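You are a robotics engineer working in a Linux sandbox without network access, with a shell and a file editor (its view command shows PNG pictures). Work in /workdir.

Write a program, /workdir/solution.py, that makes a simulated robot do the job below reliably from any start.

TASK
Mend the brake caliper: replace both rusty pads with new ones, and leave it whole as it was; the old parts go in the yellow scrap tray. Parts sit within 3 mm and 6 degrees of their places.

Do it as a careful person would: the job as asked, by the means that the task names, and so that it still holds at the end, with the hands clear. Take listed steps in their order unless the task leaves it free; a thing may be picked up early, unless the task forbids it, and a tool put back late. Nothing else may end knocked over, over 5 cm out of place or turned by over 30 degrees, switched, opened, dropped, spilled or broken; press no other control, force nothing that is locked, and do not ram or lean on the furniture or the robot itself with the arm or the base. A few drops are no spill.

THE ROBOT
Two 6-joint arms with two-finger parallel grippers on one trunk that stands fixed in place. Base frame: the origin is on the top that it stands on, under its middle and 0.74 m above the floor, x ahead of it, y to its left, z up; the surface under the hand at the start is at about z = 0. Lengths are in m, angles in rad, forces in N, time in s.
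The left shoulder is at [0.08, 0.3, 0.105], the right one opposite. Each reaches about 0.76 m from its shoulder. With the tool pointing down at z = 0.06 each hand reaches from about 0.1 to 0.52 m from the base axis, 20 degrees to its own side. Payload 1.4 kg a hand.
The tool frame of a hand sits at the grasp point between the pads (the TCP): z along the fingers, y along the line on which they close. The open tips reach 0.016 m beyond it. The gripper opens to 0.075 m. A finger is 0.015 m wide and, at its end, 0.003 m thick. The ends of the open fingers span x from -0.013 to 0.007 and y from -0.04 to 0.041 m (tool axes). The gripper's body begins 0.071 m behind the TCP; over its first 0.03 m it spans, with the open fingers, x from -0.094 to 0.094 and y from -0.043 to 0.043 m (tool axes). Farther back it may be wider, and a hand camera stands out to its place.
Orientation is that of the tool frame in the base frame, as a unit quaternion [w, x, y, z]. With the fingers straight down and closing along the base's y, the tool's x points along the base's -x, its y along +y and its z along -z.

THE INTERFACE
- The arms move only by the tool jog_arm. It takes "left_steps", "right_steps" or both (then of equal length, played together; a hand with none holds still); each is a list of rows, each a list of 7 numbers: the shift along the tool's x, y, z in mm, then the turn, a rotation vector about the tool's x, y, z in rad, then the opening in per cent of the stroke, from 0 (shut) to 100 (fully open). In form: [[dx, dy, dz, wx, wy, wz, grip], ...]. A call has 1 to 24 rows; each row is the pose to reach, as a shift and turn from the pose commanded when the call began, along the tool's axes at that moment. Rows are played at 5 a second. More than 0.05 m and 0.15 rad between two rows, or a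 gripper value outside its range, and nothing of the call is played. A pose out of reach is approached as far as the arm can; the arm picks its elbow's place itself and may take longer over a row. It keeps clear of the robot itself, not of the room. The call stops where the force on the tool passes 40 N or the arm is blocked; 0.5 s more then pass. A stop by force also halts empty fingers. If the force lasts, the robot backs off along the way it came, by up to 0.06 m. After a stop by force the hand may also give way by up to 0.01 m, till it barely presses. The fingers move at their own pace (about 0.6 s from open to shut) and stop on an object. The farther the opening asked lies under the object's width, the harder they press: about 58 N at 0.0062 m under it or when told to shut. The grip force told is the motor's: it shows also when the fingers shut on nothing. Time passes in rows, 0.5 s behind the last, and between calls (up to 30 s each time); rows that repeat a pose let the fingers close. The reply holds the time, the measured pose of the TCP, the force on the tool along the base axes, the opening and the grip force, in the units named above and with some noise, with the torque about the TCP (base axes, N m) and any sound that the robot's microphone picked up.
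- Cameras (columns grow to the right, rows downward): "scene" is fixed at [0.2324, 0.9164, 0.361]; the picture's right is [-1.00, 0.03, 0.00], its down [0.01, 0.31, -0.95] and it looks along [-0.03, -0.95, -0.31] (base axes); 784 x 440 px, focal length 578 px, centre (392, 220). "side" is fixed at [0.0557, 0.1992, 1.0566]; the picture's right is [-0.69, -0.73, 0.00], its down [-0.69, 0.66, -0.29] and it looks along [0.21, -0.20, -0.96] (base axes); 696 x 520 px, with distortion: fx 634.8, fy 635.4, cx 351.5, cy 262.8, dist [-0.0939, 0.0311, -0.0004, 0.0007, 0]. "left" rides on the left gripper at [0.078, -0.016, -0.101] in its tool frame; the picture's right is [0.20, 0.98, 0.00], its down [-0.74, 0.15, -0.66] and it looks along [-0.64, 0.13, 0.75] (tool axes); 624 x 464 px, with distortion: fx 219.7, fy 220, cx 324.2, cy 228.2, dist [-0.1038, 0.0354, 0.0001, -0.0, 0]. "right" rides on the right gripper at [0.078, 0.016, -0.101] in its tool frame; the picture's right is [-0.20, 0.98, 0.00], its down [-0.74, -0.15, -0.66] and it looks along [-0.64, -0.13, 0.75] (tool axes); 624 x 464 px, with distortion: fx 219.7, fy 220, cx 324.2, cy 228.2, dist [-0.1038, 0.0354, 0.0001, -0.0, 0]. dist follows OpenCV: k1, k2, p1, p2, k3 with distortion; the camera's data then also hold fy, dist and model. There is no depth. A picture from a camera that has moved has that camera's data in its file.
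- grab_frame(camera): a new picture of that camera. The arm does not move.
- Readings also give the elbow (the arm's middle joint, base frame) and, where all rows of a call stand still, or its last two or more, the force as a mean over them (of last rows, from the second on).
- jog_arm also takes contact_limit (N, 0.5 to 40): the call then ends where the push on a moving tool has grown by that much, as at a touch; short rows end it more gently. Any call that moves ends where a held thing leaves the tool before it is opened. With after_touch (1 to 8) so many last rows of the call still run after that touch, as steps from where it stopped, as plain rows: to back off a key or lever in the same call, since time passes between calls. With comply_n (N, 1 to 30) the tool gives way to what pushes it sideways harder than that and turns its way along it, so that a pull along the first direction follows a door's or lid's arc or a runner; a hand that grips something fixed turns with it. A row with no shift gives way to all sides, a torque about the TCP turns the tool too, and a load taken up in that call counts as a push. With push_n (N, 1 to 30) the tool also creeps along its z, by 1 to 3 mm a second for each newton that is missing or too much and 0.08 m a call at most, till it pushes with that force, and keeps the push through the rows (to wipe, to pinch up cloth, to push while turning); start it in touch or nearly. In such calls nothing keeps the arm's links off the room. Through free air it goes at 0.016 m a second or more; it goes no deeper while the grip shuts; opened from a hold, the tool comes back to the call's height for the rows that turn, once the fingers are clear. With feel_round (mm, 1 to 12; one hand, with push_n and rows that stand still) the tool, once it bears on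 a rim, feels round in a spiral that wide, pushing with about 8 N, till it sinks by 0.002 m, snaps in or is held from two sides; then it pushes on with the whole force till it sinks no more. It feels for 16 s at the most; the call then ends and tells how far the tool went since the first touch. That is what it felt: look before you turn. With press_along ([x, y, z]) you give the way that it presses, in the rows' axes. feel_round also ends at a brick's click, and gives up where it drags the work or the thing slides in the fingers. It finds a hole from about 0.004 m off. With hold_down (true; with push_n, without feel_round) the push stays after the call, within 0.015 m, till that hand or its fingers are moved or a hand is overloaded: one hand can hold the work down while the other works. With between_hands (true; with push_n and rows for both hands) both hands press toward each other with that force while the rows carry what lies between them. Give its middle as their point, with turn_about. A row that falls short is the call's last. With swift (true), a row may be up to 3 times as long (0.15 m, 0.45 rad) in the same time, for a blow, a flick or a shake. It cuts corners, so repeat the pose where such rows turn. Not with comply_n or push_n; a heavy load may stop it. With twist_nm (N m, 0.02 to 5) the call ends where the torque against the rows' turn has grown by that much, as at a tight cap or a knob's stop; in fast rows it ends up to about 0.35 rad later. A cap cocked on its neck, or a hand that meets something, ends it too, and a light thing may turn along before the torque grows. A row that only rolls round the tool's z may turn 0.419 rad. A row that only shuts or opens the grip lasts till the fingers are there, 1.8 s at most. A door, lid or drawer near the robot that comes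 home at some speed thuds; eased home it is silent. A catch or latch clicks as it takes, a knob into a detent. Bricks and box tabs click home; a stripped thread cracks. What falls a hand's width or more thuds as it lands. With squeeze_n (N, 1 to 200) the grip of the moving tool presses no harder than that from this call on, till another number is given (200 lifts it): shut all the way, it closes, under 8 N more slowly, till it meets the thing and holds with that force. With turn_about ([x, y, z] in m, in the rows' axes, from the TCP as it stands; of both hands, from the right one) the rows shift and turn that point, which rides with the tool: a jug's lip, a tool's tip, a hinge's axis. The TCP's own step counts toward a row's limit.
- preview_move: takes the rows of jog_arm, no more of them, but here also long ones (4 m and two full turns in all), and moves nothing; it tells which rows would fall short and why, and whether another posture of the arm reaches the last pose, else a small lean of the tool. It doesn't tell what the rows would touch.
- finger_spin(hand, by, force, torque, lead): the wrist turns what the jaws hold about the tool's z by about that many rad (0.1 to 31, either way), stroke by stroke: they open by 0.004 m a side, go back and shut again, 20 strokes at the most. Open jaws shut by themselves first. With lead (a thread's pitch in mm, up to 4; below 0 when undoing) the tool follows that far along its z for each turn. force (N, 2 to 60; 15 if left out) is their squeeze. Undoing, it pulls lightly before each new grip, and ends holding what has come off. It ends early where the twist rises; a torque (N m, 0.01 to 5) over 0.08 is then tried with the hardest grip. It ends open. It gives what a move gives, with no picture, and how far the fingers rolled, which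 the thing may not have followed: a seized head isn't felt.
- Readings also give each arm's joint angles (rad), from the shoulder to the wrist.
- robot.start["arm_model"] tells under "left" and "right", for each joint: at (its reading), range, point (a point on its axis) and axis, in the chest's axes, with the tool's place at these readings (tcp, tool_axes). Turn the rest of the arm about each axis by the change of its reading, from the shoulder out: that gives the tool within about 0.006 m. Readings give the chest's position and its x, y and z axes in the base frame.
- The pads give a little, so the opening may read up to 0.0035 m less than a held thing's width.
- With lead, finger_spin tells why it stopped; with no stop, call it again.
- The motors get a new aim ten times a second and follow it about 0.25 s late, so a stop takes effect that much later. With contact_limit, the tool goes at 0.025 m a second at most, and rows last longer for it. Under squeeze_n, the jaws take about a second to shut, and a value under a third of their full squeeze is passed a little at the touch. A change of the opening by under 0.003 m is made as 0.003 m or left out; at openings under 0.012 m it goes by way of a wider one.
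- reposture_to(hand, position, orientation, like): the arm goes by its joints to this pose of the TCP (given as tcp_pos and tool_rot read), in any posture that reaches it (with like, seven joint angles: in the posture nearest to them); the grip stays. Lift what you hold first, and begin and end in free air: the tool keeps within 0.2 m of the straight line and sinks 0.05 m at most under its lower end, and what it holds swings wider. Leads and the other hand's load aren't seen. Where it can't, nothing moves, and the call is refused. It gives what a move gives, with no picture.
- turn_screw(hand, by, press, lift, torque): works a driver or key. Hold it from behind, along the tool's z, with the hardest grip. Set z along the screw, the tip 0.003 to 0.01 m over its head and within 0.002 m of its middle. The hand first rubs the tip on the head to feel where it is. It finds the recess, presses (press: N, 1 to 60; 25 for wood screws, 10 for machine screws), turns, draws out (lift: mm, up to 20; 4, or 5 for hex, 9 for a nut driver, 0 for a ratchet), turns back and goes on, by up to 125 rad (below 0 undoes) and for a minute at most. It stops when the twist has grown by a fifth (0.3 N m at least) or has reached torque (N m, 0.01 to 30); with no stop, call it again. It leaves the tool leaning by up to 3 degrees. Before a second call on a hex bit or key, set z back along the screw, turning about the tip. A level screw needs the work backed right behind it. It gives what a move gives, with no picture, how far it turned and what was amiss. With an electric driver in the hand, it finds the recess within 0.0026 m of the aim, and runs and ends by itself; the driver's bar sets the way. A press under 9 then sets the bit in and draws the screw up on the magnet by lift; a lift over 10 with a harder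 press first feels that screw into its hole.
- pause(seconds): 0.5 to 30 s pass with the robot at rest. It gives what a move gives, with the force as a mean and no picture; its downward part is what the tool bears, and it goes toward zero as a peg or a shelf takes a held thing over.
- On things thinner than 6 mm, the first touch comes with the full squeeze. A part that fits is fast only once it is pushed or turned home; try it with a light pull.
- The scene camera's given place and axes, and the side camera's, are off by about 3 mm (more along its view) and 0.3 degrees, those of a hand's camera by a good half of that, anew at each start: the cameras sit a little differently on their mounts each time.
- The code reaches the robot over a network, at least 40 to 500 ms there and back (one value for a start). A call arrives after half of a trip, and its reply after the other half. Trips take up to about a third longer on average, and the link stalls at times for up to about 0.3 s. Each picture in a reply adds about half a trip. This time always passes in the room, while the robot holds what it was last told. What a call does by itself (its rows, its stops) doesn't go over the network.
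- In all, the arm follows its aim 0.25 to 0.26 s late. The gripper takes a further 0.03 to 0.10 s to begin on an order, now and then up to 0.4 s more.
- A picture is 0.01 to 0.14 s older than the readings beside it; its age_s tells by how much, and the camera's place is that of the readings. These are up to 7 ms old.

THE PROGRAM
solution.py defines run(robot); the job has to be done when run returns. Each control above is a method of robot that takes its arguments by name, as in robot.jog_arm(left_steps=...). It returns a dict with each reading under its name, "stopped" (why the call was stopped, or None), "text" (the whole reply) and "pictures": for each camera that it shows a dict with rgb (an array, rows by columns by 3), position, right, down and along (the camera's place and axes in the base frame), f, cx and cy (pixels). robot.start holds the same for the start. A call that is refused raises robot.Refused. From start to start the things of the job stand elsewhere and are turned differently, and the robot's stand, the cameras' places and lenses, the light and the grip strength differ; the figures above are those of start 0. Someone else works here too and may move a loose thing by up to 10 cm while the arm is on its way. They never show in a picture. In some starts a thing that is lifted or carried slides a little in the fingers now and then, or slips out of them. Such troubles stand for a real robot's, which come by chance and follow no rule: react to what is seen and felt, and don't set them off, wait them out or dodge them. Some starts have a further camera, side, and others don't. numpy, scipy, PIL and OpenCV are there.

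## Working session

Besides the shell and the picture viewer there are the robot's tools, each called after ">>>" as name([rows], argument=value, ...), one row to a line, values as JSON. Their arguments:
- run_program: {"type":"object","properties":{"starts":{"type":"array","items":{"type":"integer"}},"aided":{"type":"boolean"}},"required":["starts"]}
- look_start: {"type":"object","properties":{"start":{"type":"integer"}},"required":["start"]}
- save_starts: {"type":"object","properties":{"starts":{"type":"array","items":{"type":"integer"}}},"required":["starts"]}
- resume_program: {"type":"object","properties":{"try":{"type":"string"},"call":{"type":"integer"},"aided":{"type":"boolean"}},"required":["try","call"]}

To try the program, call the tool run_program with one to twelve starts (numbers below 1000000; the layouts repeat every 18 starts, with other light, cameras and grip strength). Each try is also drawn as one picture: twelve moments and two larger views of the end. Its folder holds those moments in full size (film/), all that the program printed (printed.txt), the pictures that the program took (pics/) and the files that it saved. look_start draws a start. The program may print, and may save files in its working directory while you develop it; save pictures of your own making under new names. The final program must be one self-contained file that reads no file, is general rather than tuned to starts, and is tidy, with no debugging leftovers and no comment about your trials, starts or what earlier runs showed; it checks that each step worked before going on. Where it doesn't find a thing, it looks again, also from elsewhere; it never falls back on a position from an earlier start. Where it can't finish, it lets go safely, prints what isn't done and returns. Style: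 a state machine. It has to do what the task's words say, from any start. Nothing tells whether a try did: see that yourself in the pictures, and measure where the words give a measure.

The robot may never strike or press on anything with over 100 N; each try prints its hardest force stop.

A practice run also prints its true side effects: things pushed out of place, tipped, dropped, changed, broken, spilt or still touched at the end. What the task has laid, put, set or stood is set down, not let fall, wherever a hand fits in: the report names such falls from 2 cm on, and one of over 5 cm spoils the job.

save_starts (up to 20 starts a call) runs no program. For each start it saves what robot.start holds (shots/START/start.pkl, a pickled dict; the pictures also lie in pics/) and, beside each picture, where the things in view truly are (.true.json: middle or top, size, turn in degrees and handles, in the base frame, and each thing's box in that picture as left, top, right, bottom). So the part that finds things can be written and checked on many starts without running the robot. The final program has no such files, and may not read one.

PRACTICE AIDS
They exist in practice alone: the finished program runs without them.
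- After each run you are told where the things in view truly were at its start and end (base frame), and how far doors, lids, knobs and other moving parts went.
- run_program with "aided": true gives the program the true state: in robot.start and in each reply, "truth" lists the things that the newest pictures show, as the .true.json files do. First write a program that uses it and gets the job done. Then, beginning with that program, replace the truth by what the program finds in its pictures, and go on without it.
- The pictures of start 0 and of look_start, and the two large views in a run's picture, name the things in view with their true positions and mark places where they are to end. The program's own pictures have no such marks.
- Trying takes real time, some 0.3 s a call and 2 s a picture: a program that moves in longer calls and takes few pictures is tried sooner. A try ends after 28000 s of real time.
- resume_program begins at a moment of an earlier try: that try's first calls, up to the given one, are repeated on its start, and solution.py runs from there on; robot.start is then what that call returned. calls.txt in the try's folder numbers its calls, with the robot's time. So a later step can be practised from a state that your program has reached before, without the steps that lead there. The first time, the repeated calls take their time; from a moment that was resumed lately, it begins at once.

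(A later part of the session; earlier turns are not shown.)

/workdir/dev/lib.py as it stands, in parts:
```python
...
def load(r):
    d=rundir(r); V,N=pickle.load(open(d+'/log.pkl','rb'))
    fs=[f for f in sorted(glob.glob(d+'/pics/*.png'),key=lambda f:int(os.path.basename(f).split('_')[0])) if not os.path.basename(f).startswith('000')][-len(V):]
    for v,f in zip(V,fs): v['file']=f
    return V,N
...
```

>>> run_program(starts=[204,201,202,205,209,200], aided=true)

```text
start 204: the program ran to its end; ended at 1263 s after 526 calls; force stops 0; side effects: none; picture: runs/041_start204/film.png
truly, at the start (base frame, m): new blue pad middle [0.25, -0.17, 0.043], turned -66.0 degrees; new blue pad middle [0.314, -0.141, 0.043], turned -66.0 degrees; pad spring middle [0.36, 0.1, 0.087], turned -90.0 degrees; pad pin middle [0.352, 0.124, 0.087], turned -90.0 degrees; pad pin middle [0.352, 0.076, 0.087], turned -90.0 degrees; rusty pad middle [0.346, 0.1, 0.063], turned -90.0 degrees; rusty pad middle [0.374, 0.1, 0.063], turned 90.0 degrees; scrap top [0.32, 0.355, 0.004], turned -90.0 degrees; yellow scrap tray middle [0.32, 0.355, 0.014], turned -90.0 degrees; pad holder middle [0.282, -0.156, 0.013], turned -66.0 degrees; leaflet middle [0.631, 0.219, 0.133], turned -89.0 degrees; brake fluid bottle middle [0.68, -0.32, 0.088], turned -90.0 degrees; copper grease can middle [0.67, -0.42, 0.108], turned -105.0 degrees; brake pad box middle [0.67, 0.59, 0.038], turned -86.0 degrees; engine oil bottle middle [0.67, -0.65, 0.112], turned -82.0 degrees
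truly, at the end (base frame, m): new blue pad middle [0.25, -0.17, 0.043], turned -66.0 degrees; new blue pad middle [0.314, -0.141, 0.043], turned -66.0 degrees; pad spring middle [0.131, 0.054, 0.006], turned 151.0 degrees; pad pin middle [0.282, 0.124, 0.084], turned -89.0 degrees; pad pin middle [0.283, 0.077, 0.084], turned -91.0 degrees; rusty pad middle [0.346, 0.1, 0.063], turned -90.0 degrees; rusty pad middle [0.374, 0.1, 0.063], turned 90.0 degrees; scrap top [0.32, 0.355, 0.004], turned -90.0 degrees; yellow scrap tray middle [0.32, 0.355, 0.014], turned -90.0 degrees; pad holder middle [0.282, -0.156, 0.013], turned -66.0 degrees
Trouble: dropped.
Trouble: dropped.
Trouble: the spring is not where it was.
Trouble: the spring is not where it was.
Trouble: the spring is not where it was.
Trouble: the spring is not where it was.
Trouble: the spring is not where it was.
Trouble: the spring is not where it was.
Trouble: the spring is not where it was.
Trouble: the spring is not where it was.
Trouble: something slipped out of the left hand.
Not done, as these are not in their places: spring.

start 201: the program ran to its end; ended at 317 s after 208 calls; force stops 0; side effects: none; picture: runs/041_start201/film.png
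truly, at the start (base frame, m): new blue pad middle [0.33, -0.314, 0.043], turned -79.0 degrees; new blue pad middle [0.399, -0.3, 0.043], turned -79.0 degrees; pad spring middle [0.31, -0.05, 0.087], turned -90.0 degrees; pad pin middle [0.302, -0.026, 0.087], turned -90.0 degrees; pad pin middle [0.302, -0.074, 0.087], turned -90.0 degrees; rusty pad middle [0.296, -0.05, 0.063], turned -90.0 degrees; rusty pad middle [0.324, -0.05, 0.063], turned 90.0 degrees; scrap top [0.27, 0.205, 0.004], turned -90.0 degrees; pad holder middle [0.365, -0.307, 0.013], turned -79.0 degrees; yellow scrap tray middle [0.27, 0.205, 0.014], turned -90.0 degrees; brake pad box middle [0.62, 0.44, 0.038], turned -86.0 degrees; brake fluid bottle middle [0.63, -0.47, 0.088], turned -90.0 degrees; leaflet middle [0.528, 0.017, 0.133], turned -96.0 degrees; copper grease can middle [0.62, -0.57, 0.108], turned -105.0 degrees
truly, at the end (base frame, m): new blue pad middle [0.33, -0.314, 0.043], turned -79.0 degrees; new blue pad middle [0.399, -0.3, 0.043], turned -79.0 degrees; pad spring middle [0.287, 0.077, 0.006], turned 155.0 degrees; pad pin middle [0.233, -0.025, 0.084], turned -90.0 degrees; pad pin middle [0.231, -0.074, 0.083], turned -90.0 degrees; rusty pad middle [0.296, -0.05, 0.063], turned -90.0 degrees; rusty pad middle [0.324, -0.05, 0.063], turned 90.0 degrees; scrap top [0.27, 0.205, 0.004], turned -90.0 degrees; pad holder middle [0.365, -0.307, 0.013], turned -79.0 degrees; yellow scrap tray middle [0.27, 0.205, 0.014], turned -90.0 degrees; copper grease can middle [0.62, -0.57, 0.108], turned -105.0 degrees; brake pad box middle [0.62, 0.44, 0.038], turned -86.0 degrees; brake fluid bottle middle [0.63, -0.47, 0.088], turned -90.0 degrees
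Trouble: dropped.
Trouble: there is no way to take the spring.
Trouble: there is no way to take the spring.
Trouble: there is no way to take the spring.
Trouble: there is no way to take the spring.
Trouble: there is no way to take the spring.
Trouble: there is no way to take the spring.
Trouble: there is no way to take the spring.
Trouble: there is no way to take the spring.
Trouble: there is no way to take the spring.
Trouble: there is no way to take the spring.
Not done, as these are not in their places: spring.

start 202: the program ran to its end; ended at 1055 s after 446 calls; force stops 0; side effects: none; picture: runs/041_start202/film.png
truly, at the start (base frame, m): new blue pad middle [0.301, -0.082, 0.043], turned -88.0 degrees; new blue pad middle [0.371, -0.08, 0.043], turned -88.0 degrees; pad spring middle [0.26, 0.1, 0.087], turned -90.0 degrees; pad pin middle [0.252, 0.124, 0.087], turned -90.0 degrees; pad pin middle [0.252, 0.076, 0.087], turned -90.0 degrees; rusty pad middle [0.246, 0.1, 0.063], turned -90.0 degrees; rusty pad middle [0.274, 0.1, 0.063], turned 90.0 degrees; scrap top [0.22, 0.355, 0.004], turned -90.0 degrees; yellow scrap tray middle [0.22, 0.355, 0.014], turned -90.0 degrees; leaflet middle [0.464, 0.237, 0.133], turned -83.0 degrees; brake fluid bottle middle [0.58, -0.32, 0.088], turned -90.0 degrees; copper grease can middle [0.57, -0.42, 0.108], turned -105.0 degrees; pad holder middle [0.336, -0.081, 0.013], turned -88.0 degrees; engine oil bottle middle [0.57, -0.65, 0.112], turned -82.0 degrees; brake pad box middle [0.57, 0.59, 0.038], turned -86.0 degrees
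truly, at the end (base frame, m): new blue pad middle [0.301, -0.082, 0.043], turned -88.0 degrees; new blue pad middle [0.371, -0.08, 0.043], turned -88.0 degrees; pad spring middle [0.205, -0.023, 0.012], turned -51.0 degrees; pad pin middle [0.182, 0.124, 0.084], turned -90.0 degrees; pad pin middle [0.183, 0.076, 0.084], turned -89.0 degrees; rusty pad middle [0.246, 0.1, 0.063], turned -90.0 degrees; rusty pad middle [0.274, 0.1, 0.063], turned 90.0 degrees; scrap top [0.22, 0.355, 0.004], turned -90.0 degrees; yellow scrap tray middle [0.22, 0.355, 0.014], turned -90.0 degrees; leaflet middle [0.464, 0.237, 0.133], turned -83.0 degrees; copper grease can middle [0.57, -0.42, 0.108], turned -105.0 degrees; brake pad box middle [0.57, 0.59, 0.038], turned -86.0 degrees; engine oil bottle middle [0.57, -0.65, 0.112], turned -82.0 degrees; brake fluid bottle middle [0.58, -0.32, 0.088], turned -90.0 degrees; idler gear middle [0.195, -0.915, 0.031], turned -86.0 degrees
Trouble: dropped.
Trouble: dropped.
Trouble: there is no way to take the spring.
Trouble: dropped.
Trouble: there is no way to take the spring.
Trouble: there is no way to take the spring.
Trouble: there is no way to take the spring.
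Trouble: there is no way to take the spring.
Trouble: there is no way to take the spring.
Trouble: there is no way to take the spring.
Trouble: there is no way to take the spring.
Trouble: there is no way to take the spring.
Trouble: there is no way to take the spring.
Not done, as these are not in their places: spring.

start 205: the program ran to its end; ended at 576 s after 324 calls; force stops 0; side effects: none; picture: runs/041_start205/film.png
truly, at the start (base frame, m): new blue pad middle [0.17, -0.083, 0.043], turned -50.0 degrees; new blue pad middle [0.224, -0.039, 0.043], turned -50.0 degrees; pad spring middle [0.36, 0.15, 0.087], turned -90.0 degrees; pad pin middle [0.352, 0.174, 0.087], turned -90.0 degrees; pad pin middle [0.352, 0.126, 0.087], turned -90.0 degrees; rusty pad middle [0.346, 0.15, 0.063], turned -90.0 degrees; rusty pad middle [0.374, 0.15, 0.063], turned 90.0 degrees; scrap top [0.32, 0.405, 0.004], turned -90.0 degrees; yellow scrap tray middle [0.32, 0.405, 0.014], turned -90.0 degrees; leaflet middle [0.608, 0.173, 0.133], turned -90.0 degrees; copper grease can middle [0.67, -0.37, 0.108], turned -105.0 degrees; brake fluid bottle middle [0.68, -0.27, 0.088], turned -90.0 degrees; pad holder middle [0.197, -0.061, 0.013], turned -50.0 degrees; engine oil bottle middle [0.67, -0.6, 0.112], turned -82.0 degrees; brake pad box middle [0.67, 0.64, 0.038], turned -86.0 degrees
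truly, at the end (base frame, m): 
Trouble: dropped.
Trouble: dropped.
Trouble: the spring is not where it was.
Trouble: the spring is not where it was.
Trouble: the spring is not where it was.
Trouble: the spring is not where it was.
Trouble: the spring is not where it was.
Trouble: the spring is not where it was.
Trouble: the spring is not where it was.
Trouble: the spring is not where it was.
Trouble: the spring is not where it was.
Not done, as these are not in their places: spring.

start 209: the program ran to its end; ended at 522 s after 267 calls; force stops 0; side effects: none; picture: runs/041_start209/film.png
truly, at the start (base frame, m): new blue pad middle [0.202, -0.158, 0.043], turned -52.0 degrees; new blue pad middle [0.258, -0.115, 0.043], turned -52.0 degrees; pad spring middle [0.31, 0.05, 0.087], turned -90.0 degrees; pad pin middle [0.302, 0.074, 0.087], turned -90.0 degrees; pad pin middle [0.302, 0.026, 0.087], turned -90.0 degrees; rusty pad middle [0.296, 0.05, 0.063], turned -90.0 degrees; rusty pad middle [0.324, 0.05, 0.063], turned 90.0 degrees; scrap top [0.27, 0.305, 0.004], turned -90.0 degrees; yellow scrap tray middle [0.27, 0.305, 0.014], turned -90.0 degrees; leaflet middle [0.545, 0.166, 0.133], turned -96.0 degrees; brake fluid bottle middle [0.63, -0.37, 0.088], turned -90.0 degrees; pad holder middle [0.23, -0.136, 0.013], turned -52.0 degrees; copper grease can middle [0.62, -0.47, 0.108], turned -105.0 degrees; brake pad box middle [0.62, 0.54, 0.038], turned -86.0 degrees
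truly, at the end (base frame, m): 
Trouble: dropped.
Trouble: the spring is not where it was.
Trouble: the spring is not where it was.
Trouble: there is no way to take the spring.
Trouble: there is no way to take the spring.
Trouble: there is no way to take the spring.
Trouble: there is no way to take the spring.
Trouble: the spring is not where it was.
Trouble: the spring is not where it was.
Trouble: the spring is not where it was.
Trouble: the spring is not where it was.
Not done, as these are not in their places: spring.

start 200: the program ran to its end; ended at 445 s after 267 calls; force stops 0; side effects: none; picture: runs/041_start200/film.png
truly, at the start (base frame, m): new blue pad middle [0.358, -0.265, 0.043], turned -84.0 degrees; new blue pad middle [0.428, -0.258, 0.043], turned -84.0 degrees; pad spring middle [0.36, -0.05, 0.087], turned -90.0 degrees; pad pin middle [0.352, -0.026, 0.087], turned -90.0 degrees; pad pin middle [0.352, -0.074, 0.087], turned -90.0 degrees; rusty pad middle [0.346, -0.05, 0.063], turned -90.0 degrees; rusty pad middle [0.374, -0.05, 0.063], turned 90.0 degrees; scrap top [0.32, 0.205, 0.004], turned -90.0 degrees; pad holder middle [0.393, -0.261, 0.013], turned -84.0 degrees; yellow scrap tray middle [0.32, 0.205, 0.014], turned -90.0 degrees; leaflet middle [0.595, 0.104, 0.133], turned -86.0 degrees; brake pad box middle [0.67, 0.44, 0.038], turned -86.0 degrees; brake fluid bottle middle [0.68, -0.47, 0.088], turned -90.0 degrees; copper grease can middle [0.67, -0.57, 0.108], turned -105.0 degrees
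truly, at the end (base frame, m): new blue pad middle [0.358, -0.265, 0.043], turned -84.0 degrees; new blue pad middle [0.428, -0.258, 0.043], turned -84.0 degrees; pad spring middle [0.212, 0.094, 0.006], turned 130.0 degrees; pad pin middle [0.283, -0.026, 0.084], turned -89.0 degrees; pad pin middle [0.282, -0.074, 0.084], turned -90.0 degrees; rusty pad middle [0.346, -0.05, 0.063], turned -90.0 degrees; rusty pad middle [0.374, -0.05, 0.063], turned 90.0 degrees; scrap top [0.323, 0.205, 0.004], turned -89.0 degrees; pad holder middle [0.393, -0.261, 0.013], turned -84.0 degrees; yellow scrap tray middle [0.323, 0.205, 0.014], turned -89.0 degrees; copper grease can middle [0.67, -0.57, 0.108], turned -105.0 degrees
Trouble: dropped.
Trouble: the spring is not where it was.
Trouble: the spring is not where it was.
Trouble: the spring is not where it was.
Trouble: the hand does not get down to the spring.
Trouble: there is no way to take the spring.
Trouble: there is no way to take the spring.
Trouble: the spring is not where it was.
Trouble: the spring is not where it was.
Trouble: the spring is not where it was.
Trouble: there is no way to take the spring.
Not done, as these are not in their places: spring.
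```

```bash
cd /workdir && for s in 204 201 202 205 209 200; do echo "=== $s"; grep -E "^#####|^found|TROUBLE|^stopover|^grasp spring|^spot" runs/041_start$s/out.txt | cut -c1-150 | uniq | head -22; done
```

```text
=== 204
stopover left 25 18.21 0 18.21 40.92
grasp spring 49.7 [0.4 -0.4 -0.0 -0.0 0.2 -0.1]
spot [200. 190.] -45.0 1.0
##### DROP [-21.4 11.4 114.2 1.3 0.4 -5.7]
##### LANDED [([-25, 23, 94], -86.0, 16)]
TROUBLE dropped [([-25, 23, 94], -86.0, 16)]
found spring fallen [332.1 121.3 87.1 -15.2 2.2 4.5] [([-25, 23, 94], -86.0, 16)]
stopover left 21.62 18.21 0 17.11 40.5
grasp spring 13.6 [0.8 -0.3 -0.6 0.2 0.2 0.1]
spot [185. 205.] 0.0 1.0
##### PHASE DONE 0
grasp spring 49.7 [-0.3 -0.5 -0.6 -0.3 0.1 -0.1]
##### DROP [-106.2 66.8 115.7 0.3 0.1 0.2]
##### LANDED [([-228, -45, 6], 151.0, 180)]
TROUBLE dropped [([-228, -45, 6], 151.0, 180)]
found spring fallen [124.7 54.2 -0.1 -1.5 7.1 59.4] [([-228, -45, 6], 151.0, 180)]
stopover left 19.72 18.21 0 18.21 50.14
TROUBLE the spring is not where it was [([-228, -45, 6], 151.0, 180)]
found spring fallen [113.6 64.6 17.8 24.6 24.8 52.4] [([-228, -45, 6], 151.0, 180)]
TROUBLE the spring is not where it was [([-228, -45, 6], 151.0, 180)]
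found spring fallen [114.4 63.1 16.3 22.9 22.7 53.7] [([-228, -45, 6], 151.0, 180)]
TROUBLE the spring is not where it was [([-228, -45, 6], 151.0, 180)]
=== 201
stopover left 25 17.0 0 17.0 43.13
grasp spring 49.6 [-0.8 0.1 0.4 -0.1 0.1 -0.1]
spot [155.  40.] -60.0 1.0
##### DROP [-87.9 50.7 116.2 1.3 -0.3 -33.1]
##### LANDED [([-23, 127, 6], 155.0, 180)]
TROUBLE dropped [([-23, 127, 6], 155.0, 180)]
found spring table [283.6 79.0 -0.0 -0.0 0.0 -115.5] [([-23, 127, 6], 155.0, 180)]
##### PHASE DONE 0
TROUBLE there is no way to take the spring [([-23, 127, 6], 155.0, 180)]
found spring table [283.0 79.0 -0.0 -0.0 0.0 -115.6] [([-23, 127, 6], 155.0, 180)]
TROUBLE there is no way to take the spring [([-23, 127, 6], 155.0, 180)]
found spring table [282.8 78.8 0.0 -0.0 0.0 -113.9] [([-23, 127, 6], 155.0, 180)]
TROUBLE there is no way to take the spring [([-23, 127, 6], 155.0, 180)]
found spring table [282.9 78.7 -0.0 -0.0 0.0 -115.1] [([-23, 127, 6], 155.0, 180)]
TROUBLE there is no way to take the spring [([-23, 127, 6], 155.0, 180)]
found spring table [282.9 78.5 -0.0 -0.0 0.0 -114.4] [([-23, 127, 6], 155.0, 180)]
TROUBLE there is no way to take the spring [([-23, 127, 6], 155.0, 180)]
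found spring table [283.0 78.9 -0.0 -0.0 0.0 -114.8] [([-23, 127, 6], 155.0, 180)]
TROUBLE there is no way to take the spring [([-23, 127, 6], 155.0, 180)]
found spring table [283.4 78.7 -0.0 -0.0 -0.0 -115.3] [([-23, 127, 6], 155.0, 180)]
TROUBLE there is no way to take the spring [([-23, 127, 6], 155.0, 180)]
found spring table [283.2 78.6 -0.0 -0.0 0.0 -115.0] [([-23, 127, 6], 155.0, 180)]
=== 202
stopover left 25 18.21 0 18.21 41.65
grasp spring 49.8 [0.2 -0.2 -1.3 -0.1 -0.1 -0.2]
spot [185. -80.] 45.0 1.0
##### DROP [-1.1 -2.4 114.9 -0.0 0.0 -0.3]
##### LANDED [([-1, 0, 87], -91.0, 0)]
TROUBLE dropped [([-1, 0, 87], -91.0, 0)]
found spring ajar [256.8 111.1 83.8 17.3 0.5 1.4] [([-1, 0, 87], -91.0, 0)]
stopover left 25 18.21 0 15.02 41.41
grasp spring 49.8 [0.8 -0.9 0.1 -0.1 -0.2 0.2]
spot [185. -80.] -45.0 1.0
##### PHASE DONE 0
grasp spring 49.8 [-0.5 -0.7 -0.6 -0.0 0.3 0.0]
##### DROP [-20.7 -46.8 116.2 -0.1 0.1 -11.8]
##### LANDED [([7, -171, 19], -65.0, 35)]
TROUBLE dropped [([7, -171, 19], -65.0, 35)]
found spring fallen [204.9 129.8 28.7 17.7 -65.6 -18.0] [([7, -171, 19], -65.0, 35)]
TROUBLE there is no way to take the spring [([7, -171, 19], -65.0, 35)]
found spring fallen [268.8 -65.6 12.0 1.3 -28.3 28.8] [([7, -171, 19], -65.0, 35)]
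stopover left 16.5 18.21 0 18.21 41.34
grasp spring 13.8 [0.8 1.0 -0.7 0.2 -0.2 0.4]
spot [185. -80.] 45.0 1.0
grasp spring 49.8 [0.8 0.1 -0.5 0.0 0.1 -0.1]
=== 205
stopover left 25 18.21 0 17.48 62.5
grasp spring 49.6 [0.9 -0.5 -0.7 0.1 0.0 0.1]
spot [170. 100.] 120.0 1.0
##### DROP [-2.1 -1.7 114.3 0.1 -0.1 0.0]
##### LANDED [([-5, -1, 92], -90.0, 14)]
TROUBLE dropped [([-5, -1, 92], -90.0, 14)]
found spring fallen [346.6 150.7 85.8 1.6 -17.5 1.1] [([-5, -1, 92], -90.0, 14)]
stopover left 12.14 16.68 0 16.68 46.13
grasp spring 49.6 [-0.0 0.1 -0.5 0.2 0.2 -0.1]
spot [350. -35.] 60.0 1.0
##### PHASE DONE 0
grasp spring 49.6 [0.2 0.2 -0.9 0.1 0.0 0.2]
##### DROP [-0.4 -111.9 115.8 4.3 1.1 35.5]
##### LANDED []
TROUBLE dropped []
found spring table [317.5 -32.4 0.0 0.0 0.0 52.7] []
TROUBLE the spring is not where it was []
found spring table [320.3 -33.0 -0.0 0.0 -0.0 52.1] []
TROUBLE the spring is not where it was []
found spring table [319.9 -33.3 -0.0 0.0 0.0 52.3] []
TROUBLE the spring is not where it was []
found spring table [318.0 -32.5 0.0 0.0 0.0 52.6] []
=== 209
stopover left 25 18.21 0 15.0 42.99
grasp spring 49.8 [-0.9 -0.5 0.1 -0.1 0.1 0.1]
spot [155. -35.] 15.0 1.0
##### DROP [-80.6 -44.4 114.5 1.9 0.1 7.4]
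##### LANDED []
TROUBLE dropped []
found spring table [165.9 4.8 -0.0 0.0 0.0 43.0] []
##### PHASE DONE 0
stopover right 16.38 16.4 0 14.5 50.0
TROUBLE the spring is not where it was []
found spring fallen [169.6 4.1 -0.6 2.5 -2.8 40.2] []
stopover right 4.37 18.21 0 14.96 50.0
TROUBLE the spring is not where it was []
found spring fallen [258.5 -8.3 26.3 15.2 -70.8 54.2] []
TROUBLE there is no way to take the spring []
found spring fallen [258.9 12.2 50.5 10.4 -70.5 54.5] []
TROUBLE there is no way to take the spring []
found spring fallen [257.2 -17.5 22.8 38.7 -36.2 76.1] []
TROUBLE there is no way to take the spring []
found spring fallen [258.3 8.5 47.0 12.9 -68.2 56.4] []
TROUBLE there is no way to take the spring []
found spring fallen [172.5 20.4 30.5 55.1 43.8 -0.0] []
=== 200
stopover left 25 16.4 0 16.4 57.43
grasp spring 49.4 [0.1 -0.2 0.6 -0.1 0.1 -0.4]
spot [185.  10.] 45.0 1.0
##### DROP [-145.0 53.1 115.5 2.8 0.2 39.1]
##### LANDED [([-154, 151, 7], 123.0, 179)]
TROUBLE dropped [([-154, 151, 7], 123.0, 179)]
found spring table [206.5 99.8 -0.0 0.0 -0.0 31.1] []
##### PHASE DONE 0
TROUBLE the spring is not where it was []
found spring fallen [210.1 97.4 7.0 2.8 -37.4 27.4] []
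stopover left 20.84 16.4 0 15.29 67.73
TROUBLE the spring is not where it was []
found spring fallen [206.1 97.3 1.2 -1.7 11.9 28.8] []
stopover left 16.49 16.4 0 16.4 81.66
TROUBLE the spring is not where it was []
found spring fallen [207.3 100.2 -1.2 2.0 -2.1 30.6] []
stopover left 16.33 16.4 0 14.87 45.47
TROUBLE the hand does not get down to the spring [([-149, 152, 7], 125.0, 172)]
TROUBLE there is no way to take the spring [([-148, 144, 6], 130.0, 180)]
found spring fallen [210.9 87.9 20.7 -0.8 -76.0 31.8] [([-148, 144, 6], 130.0, 180)]
TROUBLE there is no way to take the spring [([-148, 144, 6], 130.0, 180)]
found spring table [211.8 92.6 -0.0 0.0 -0.0 37.5] [([-148, 144, 6], 130.0, 180)]
```

```bash
cd /workdir && for s in 204 201 202 205 209 200; do echo "=== $s"; grep -E "^#####|^found|^  #[0-9]+ n[0-9]+ spring" runs/041_start$s/out.txt | awk '/^  #/{last=$0} /^found/{print last, "=>", $3,$4,$5,$6} /DROP/{print}' | cut -c1-150 | head -14; done; python - <<'EOF'
import pickle,numpy as np
s=pickle.load(open('/workdir/shots/0/start.pkl','rb')); print(np.round(s['arm_model']['left']['range'],2), np.round(s['arm_model']['left']['at'],2))
EOF
```

```text
=== 204
##### DROP [-21.4 11.4 114.2 1.3 0.4 -5.7]
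  #29 n54 spring q0.95 n316 l0.66 [-0.3 0.9 0.6 -5.4 3.1 -4.8]  => fallen [332.1 121.3 87.1
##### DROP [-106.2 66.8 115.7 0.3 0.1 0.2]
  #54 n101 spring q0.65 n177 l0.93 [-1.1 -0.7 -1.3 -1.4 1.2 2.6]  => fallen [124.7 54.2 -0.1
  #59 n111 spring q0.56 n145 l0.81 [-1.1 -0.8 0.2 0.7 0.5 -0.5]  => fallen [113.6 64.6 17.8
  #68 n129 spring q0.56 n164 l0.85 [-1.5 -1.0 0.1 0.7 0.7 -0.3]  => fallen [114.4 63.1 16.3
  #72 n138 spring q0.60 n143 l0.66 [1.7 -1.0 0.2 -3.1 1.6 2.5]  => fallen [124.9 51.1 7.3
  #81 n155 spring q0.62 n138 l0.70 [-0.6 0.5 -0.4 -2.2 0.7 0.8]  => fallen [124.8 50.1 4.4
  #85 n166 spring q0.59 n131 l0.77 [-0.4 0.3 -0.1 -0.8 -2.7 3.9]  => fallen [140.5 84.5 27.7
  #101 n197 spring q0.67 n145 l0.91 [-0.2 0.0 -0.2 0.2 0.5 0.9]  => fallen [123.9 53.5 1.6
  #117 n225 spring q0.72 n171 l0.91 [-0.2 -0.5 -0.7 -0.9 0.8 -0.5]  => fallen [125.0 53.4 0.3
  #124 n239 spring q0.57 n156 l0.75 [-1.8 0.2 0.5 -2.3 -0.2 3.8]  => fallen [115.3 59.7 11.1
=== 201
##### DROP [-87.9 50.7 116.2 1.3 -0.3 -33.1]
  #30 n59 spring q0.78 n237 l0.72 [-4.6 3.1 -0.1 0.0 0.0 4.5]  => table [283.6 79.0 -0.0
  #31 n63 spring q0.80 n259 l0.72 [-5.1 3.0 -0.0 -0.0 0.0 4.4]  => table [283.0 79.0 -0.0
  #32 n66 spring q0.82 n220 l0.73 [-6.3 2.8 0.0 0.0 0.0 -3.9]  => table [282.8 78.8 0.0
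  #33 n69 spring q0.84 n267 l0.69 [-5.2 2.8 -0.0 -0.0 0.0 4.9]  => table [282.9 78.7 -0.0
  #34 n73 spring q0.79 n215 l0.72 [-6.2 2.5 0.0 0.0 0.0 -4.4]  => table [282.9 78.5 -0.0
  #35 n78 spring q0.84 n224 l0.71 [-5.1 2.9 0.0 0.0 0.0 5.2]  => table [283.0 78.9 -0.0
  #36 n82 spring q0.81 n258 l0.72 [-7.7 2.7 -0.0 -0.0 0.0 4.7]  => table [283.4 78.7 -0.0
  #37 n86 spring q0.81 n263 l0.71 [-7.9 2.7 0.0 -0.0 0.0 5.0]  => table [283.2 78.6 -0.0
  #38 n89 spring q0.79 n219 l0.72 [-1.8 2.3 0.0 0.0 0.0 -4.3]  => table [283.2 78.3 0.0
  #39 n92 spring q0.75 n249 l0.70 [-4.6 2.5 -0.0 0.0 0.0 4.7]  => table [283.4 78.4 -0.0
=== 202
##### DROP [-1.1 -2.4 114.9 -0.0 0.0 -0.3]
  #31 n59 spring q0.71 n124 l0.41 [-1.1 0.2 -0.5 -0.6 -0.0 0.6]  => ajar [256.8 111.1 83.8
##### DROP [-20.7 -46.8 116.2 -0.1 0.1 -11.8]
  #44 n81 spring q0.88 n118 l0.50 [0.7 1.4 -0.3 0.2 0.9 3.2]  => fallen [204.9 129.8 28.7
  #50 n99 spring q0.76 n221 l0.45 [-0.7 1.4 -0.5 -1.7 -2.7 2.9]  => fallen [268.8 -65.6 12.0
##### DROP [-54.2 -126.6 115.4 1.8 -0.7 20.2]
  #69 n144 spring q0.62 n167 l0.74 [2.5 -3.4 0.1 -0.7 -1.5 -9.1]  => fallen [187.5 63.8 41.3
  #71 n150 spring q0.60 n169 l0.74 [-3.8 -3.6 0.1 -0.1 -0.3 -2.2]  => fallen [189.2 52.7 43.9
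  #75 n161 spring q0.54 n145 l0.42 [-0.5 1.3 -0.1 0.9 0.4 3.3]  => fallen [317.8 69.5 33.9
  #79 n172 spring q0.69 n137 l0.40 [-0.3 0.4 0.0 -0.1 0.9 3.6]  => fallen [317.3 66.9 34.1
  #83 n183 spring q0.93 n83 l0.42 [0.8 1.4 -0.6 -0.4 0.8 -1.6]  => fallen [304.7 -124.9 35.3
  #91 n203 spring q0.58 n145 l0.76 [-2.0 -3.4 0.0 0.7 0.0 0.1]  => fallen [191.5 53.3 43.3
  #96 n217 spring q0.87 n99 l0.44 [0.5 2.7 -0.0 -1.1 -0.7 -2.5]  => fallen [175.7 -5.6 32.5
  #98 n224 spring q0.88 n196 l0.73 [-4.2 -3.0 0.0 -1.4 -0.5 1.6]  => fallen [187.0 54.7 46.0
=== 205
##### DROP [-2.1 -1.7 114.3 0.1 -0.1 0.0]
  #30 n57 spring q0.94 n189 l0.76 [-0.2 -0.1 -0.7 -3.3 3.7 -1.6]  => fallen [346.6 150.7 85.8
##### DROP [-0.4 -111.9 115.8 4.3 1.1 35.5]
  #41 n83 spring q0.62 n185 l0.70 [-2.7 1.5 0.0 0.0 0.0 -7.3]  => table [317.5 -32.4 0.0
  #45 n96 spring q0.68 n190 l0.76 [-0.8 3.0 -0.1 0.0 0.0 -7.9]  => table [320.3 -33.0 -0.0
  #51 n114 spring q0.71 n196 l0.77 [-1.2 2.7 -0.1 0.0 0.0 -7.7]  => table [319.9 -33.3 -0.0
  #54 n126 spring q0.60 n193 l0.67 [-3.1 2.5 0.0 -0.0 0.0 -7.4]  => table [318.0 -32.5 0.0
  #57 n136 spring q0.68 n190 l0.75 [0.0 1.8 -0.1 0.0 0.0 -8.3]  => table [321.1 -33.2 -0.0
  #62 n153 spring q0.70 n191 l0.75 [-0.4 0.0 -0.1 0.0 0.0 1.8]  => table [320.6 -33.0 -0.0
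  #65 n164 spring q0.60 n192 l0.69 [-2.8 3.7 -0.0 0.0 0.0 -7.6]  => table [318.2 -32.3 0.0
  #69 n178 spring q0.66 n186 l0.76 [0.5 1.7 -0.1 0.0 0.0 -8.0]  => table [321.5 -33.3 -0.0
  #74 n195 spring q0.65 n182 l0.78 [-0.3 -0.3 -0.0 0.0 0.0 2.1]  => table [320.7 -33.3 -0.0
=== 209
##### DROP [-80.6 -44.4 114.5 1.9 0.1 7.4]
  #28 n53 spring q0.67 n202 l0.57 [-4.2 4.8 -0.0 0.0 0.0 -7.0]  => table [165.9 4.8 -0.0
  #30 n59 spring q0.64 n198 l0.61 [-1.5 1.4 -0.7 1.2 0.1 -0.7]  => fallen [169.6 4.1 -0.6
  #32 n66 spring q0.68 n158 l0.51 [0.5 -1.7 -0.1 0.3 2.5 -0.2]  => fallen [258.5 -8.3 26.3
  #33 n71 spring q0.54 n155 l0.51 [1.0 0.9 -0.2 1.3 2.5 0.7]  => fallen [258.9 12.2 50.5
  #34 n76 spring q0.76 n238 l0.42 [4.1 -4.0 -0.3 -2.0 0.5 -0.5]  => fallen [257.2 -17.5 22.8
  #35 n81 spring q0.67 n163 l0.64 [-0.0 0.1 0.2 0.6 3.3 2.4]  => fallen [258.3 8.5 47.0
  #36 n85 spring q0.87 n99 l0.60 [-1.3 0.3 0.1 -0.2 1.6 0.4]  => fallen [172.5 20.4 30.5
  #39 n94 spring q0.71 n212 l0.58 [-2.8 4.1 -0.0 0.0 0.0 2.9]  => table [167.2 6.1 -0.0
  #41 n100 spring q0.57 n187 l0.58 [-0.9 1.9 -0.0 0.0 -0.0 -6.5]  => table [170.1 4.8 0.0
  #45 n113 spring q0.54 n182 l0.59 [-2.0 2.7 -0.0 0.0 -0.0 -6.0]  => table [170.0 4.7 -0.0
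=== 200
##### DROP [-145.0 53.1 115.5 2.8 0.2 39.1]
  #30 n58 spring q0.59 n184 l0.86 [-1.5 -0.2 0.0 0.0 -0.0 1.1]  => table [206.5 99.8 -0.0
  #34 n72 spring q0.61 n161 l0.61 [0.4 -1.1 -0.7 0.3 -2.7 0.1]  => fallen [210.1 97.4 7.0
  #38 n82 spring q0.64 n153 l0.81 [0.6 -0.8 -0.5 -0.9 2.1 2.0]  => fallen [206.1 97.3 1.2
  #40 n88 spring q0.63 n199 l0.72 [-1.2 1.5 -0.7 2.5 -1.8 3.1]  => fallen [207.3 100.2 -1.2
  #44 n99 spring q0.68 n213 l0.64 [1.4 -2.1 -0.3 -4.9 -1.7 -0.2]  => fallen [210.9 87.9 20.7
  #47 n106 spring q0.70 n209 l0.68 [0.8 -1.4 -0.0 0.0 -0.0 -2.5]  => table [211.8 92.6 -0.0
  #50 n114 spring q0.60 n152 l0.78 [-0.8 0.3 -1.0 0.7 0.8 -0.9]  => fallen [210.7 90.8 4.0
  #52 n121 spring q0.64 n200 l0.70 [-0.9 0.6 -0.0 0.0 -0.0 -4.2]  => table [210.1 91.6 -0.0
  #54 n128 spring q0.65 n218 l0.62 [1.4 -0.6 -0.7 -1.5 0.7 0.6]  => fallen [208.3 87.3 20.1
[[-2.58  3.02]
 [-1.54  2.06]
 [ 0.    0.  ]
 [ 0.03  3.05]
 [-1.54  1.54]
 [ 0.03  3.11]
 [-2.06  2.06]] [0.   0.43 0.   1.3  1.41 1.57 0.01]
```

```bash
cd /workdir && cat > mont2.py <<'EOF'
import sys,glob,cv2,numpy as np
cols=int(sys.argv[1]); sc=float(sys.argv[2]); ims=[]
for a in sys.argv[3:]:
    run,idx=a.split(':')
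    d=sorted(glob.glob(f'/workdir/runs/{run}*'))[-1]
    fs=sorted([f for f in glob.glob(d+'/pics/*.png') if not f.split('/')[-1].startswith('000')],key=lambda f:int(f.split('/')[-1].split('_')[0]))
    for k in idx.split(','):
        im=cv2.imread(fs[int(k)])[0:330,40:600]
        im=cv2.resize(im,None,fx=sc,fy=sc,interpolation=cv2.INTER_CUBIC)
        cv2.putText(im,f'{run[-3:]} #{k}',(5,18),0,.6,(255,255,255),2); ims.append(im)
while len(ims)%cols: ims.append(ims[0]*0)
cv2.imwrite('/workdir/v/c.png',np.vstack([np.hstack(ims[i:i+cols]) for i in range(0,len(ims),cols)]))
EOF
python mont2.py 3 1.1 041_start204:53,54,55 041_start201:30 041_start202:44,50,69 041_start205:41,42 041_start209:28,32 041_start200:30
```

```text
(no output)
```

View /workdir/v/c.png

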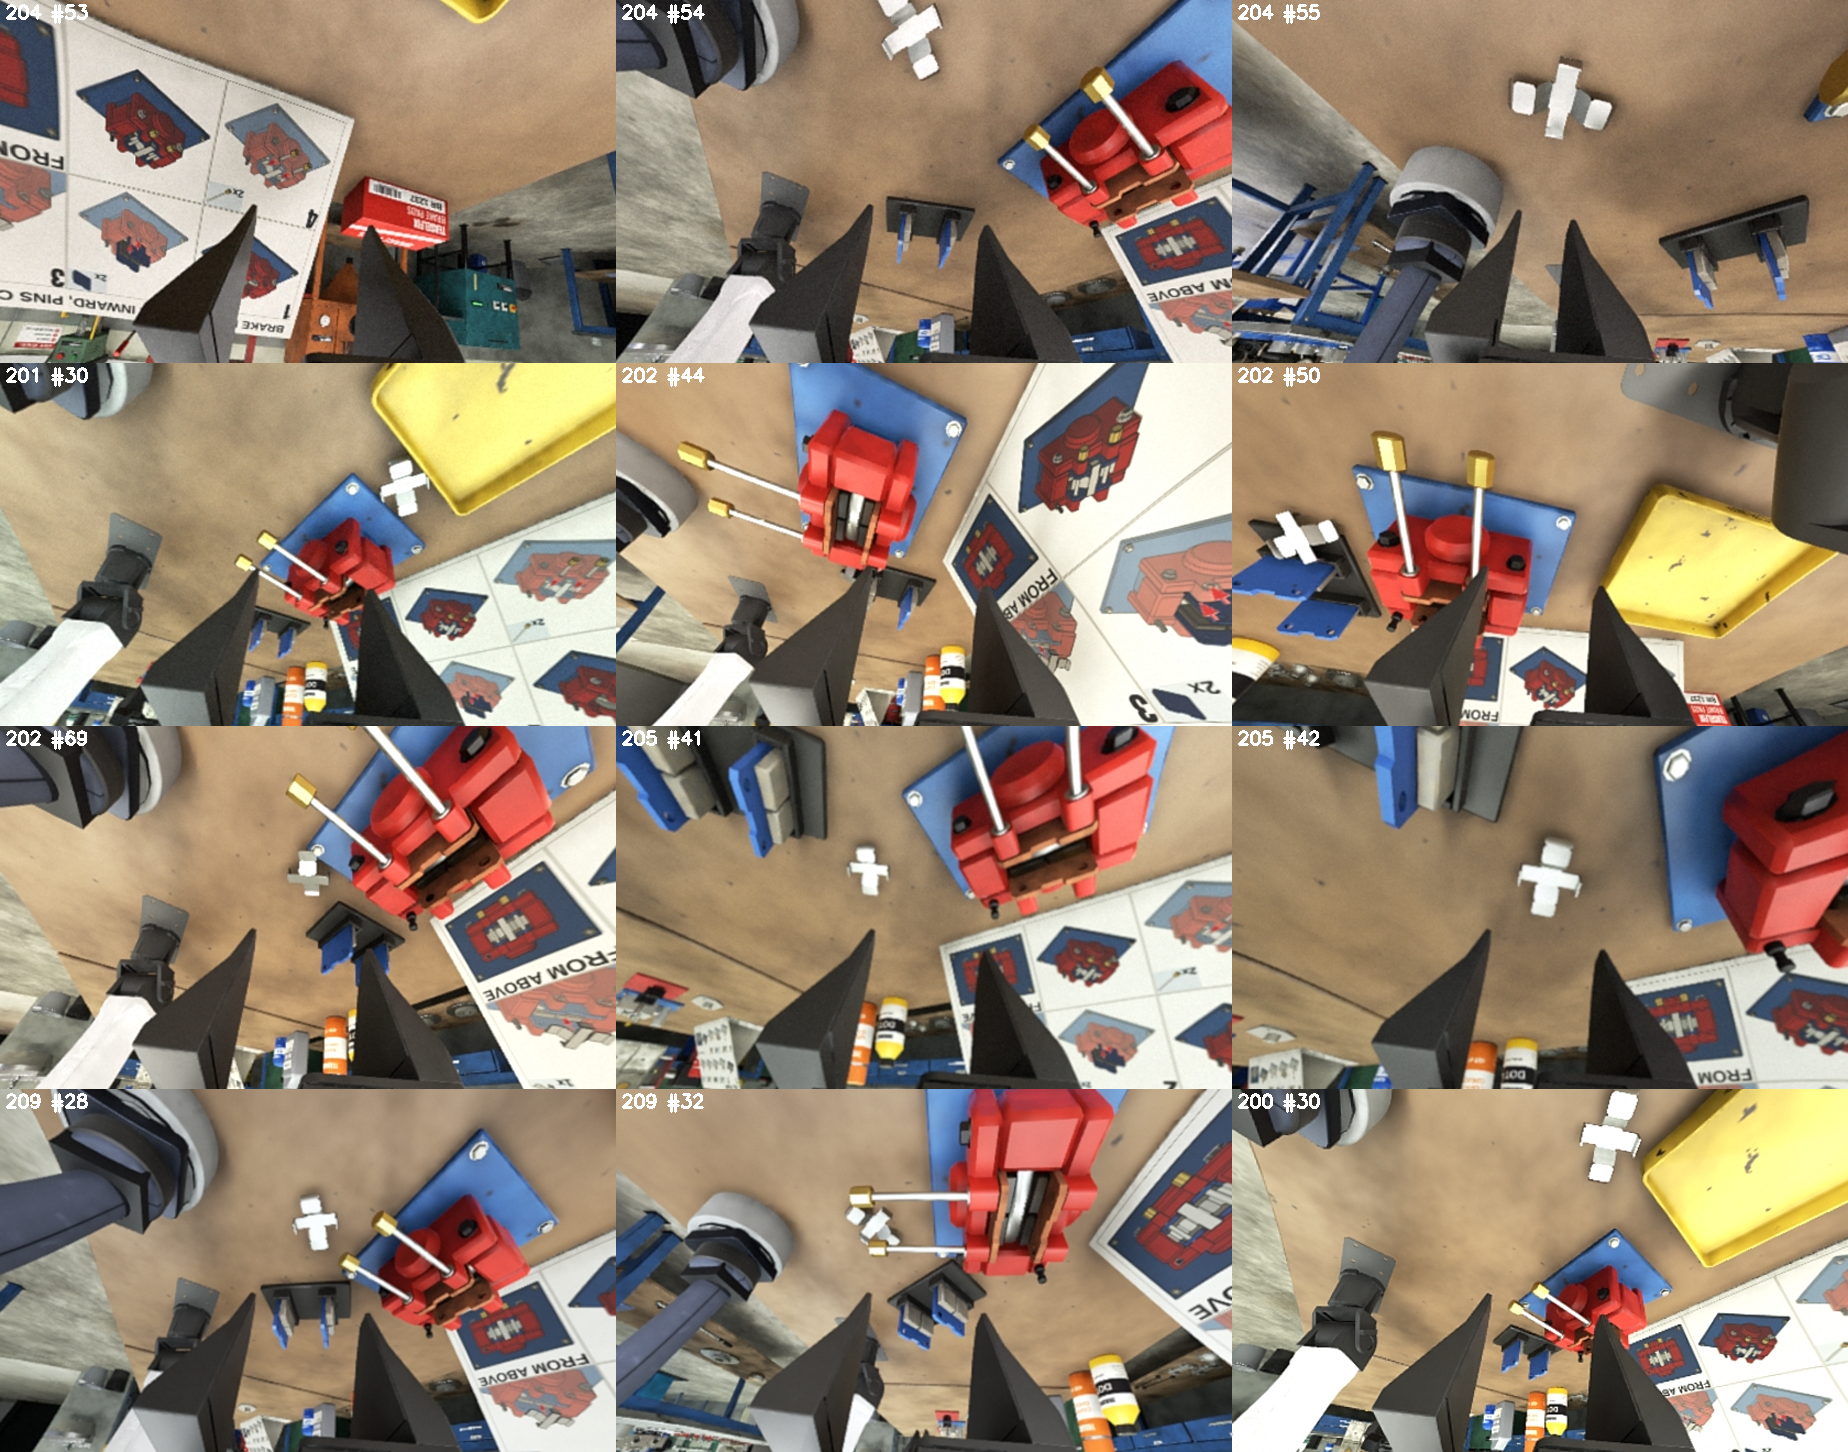

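```bash
cd /workdir && ls && wc -l src/* && cat mk.sh && cat sub.py
```

```text
crop.py
dev
dump.py
final_v9.py
mk.sh
mont.py
mont2.py
o.sh
ov.py
ov2.py
pics
runs
s.sh
shots
sol_keep.py
solution.py
src
src_v1
src_v2
src_v3
src_v4
src_v5
src_v6
src_v7
src_v8
src_v9
start0
sub.py
tile.py
v
  103 src/a_geometry.py
  176 src/b_shapes.py
  264 src/c_vision.py
  280 src/d_arm.py
  318 src/e_world.py
  638 src/f_job.py
   38 src/z_debug.py
 1817 total
cd /workdir
if [ "$1" = final ]; then cat src/[a-y]_*.py | grep -v '#D$' > solution.py; else cat src/[a-z]_*.py > solution.py; fi
python -m pyflakes solution.py 2>/dev/null; python -c "import ast;ast.parse(open('/workdir/solution.py').read())"
def sub(p,a,b,n=1):
    p='/workdir/src/'+{'a':'a_geometry','b':'b_shapes','c':'c_vision','d':'d_arm','e':'e_world','f':'f_job','z':'z_debug'}[p]+'.py'
    s=open(p).read(); assert s.count(a)>=1,(p,a); assert n!=1 or s.count(a)==1,('many',p,a); open(p,'w').write(s.replace(a,b))
```

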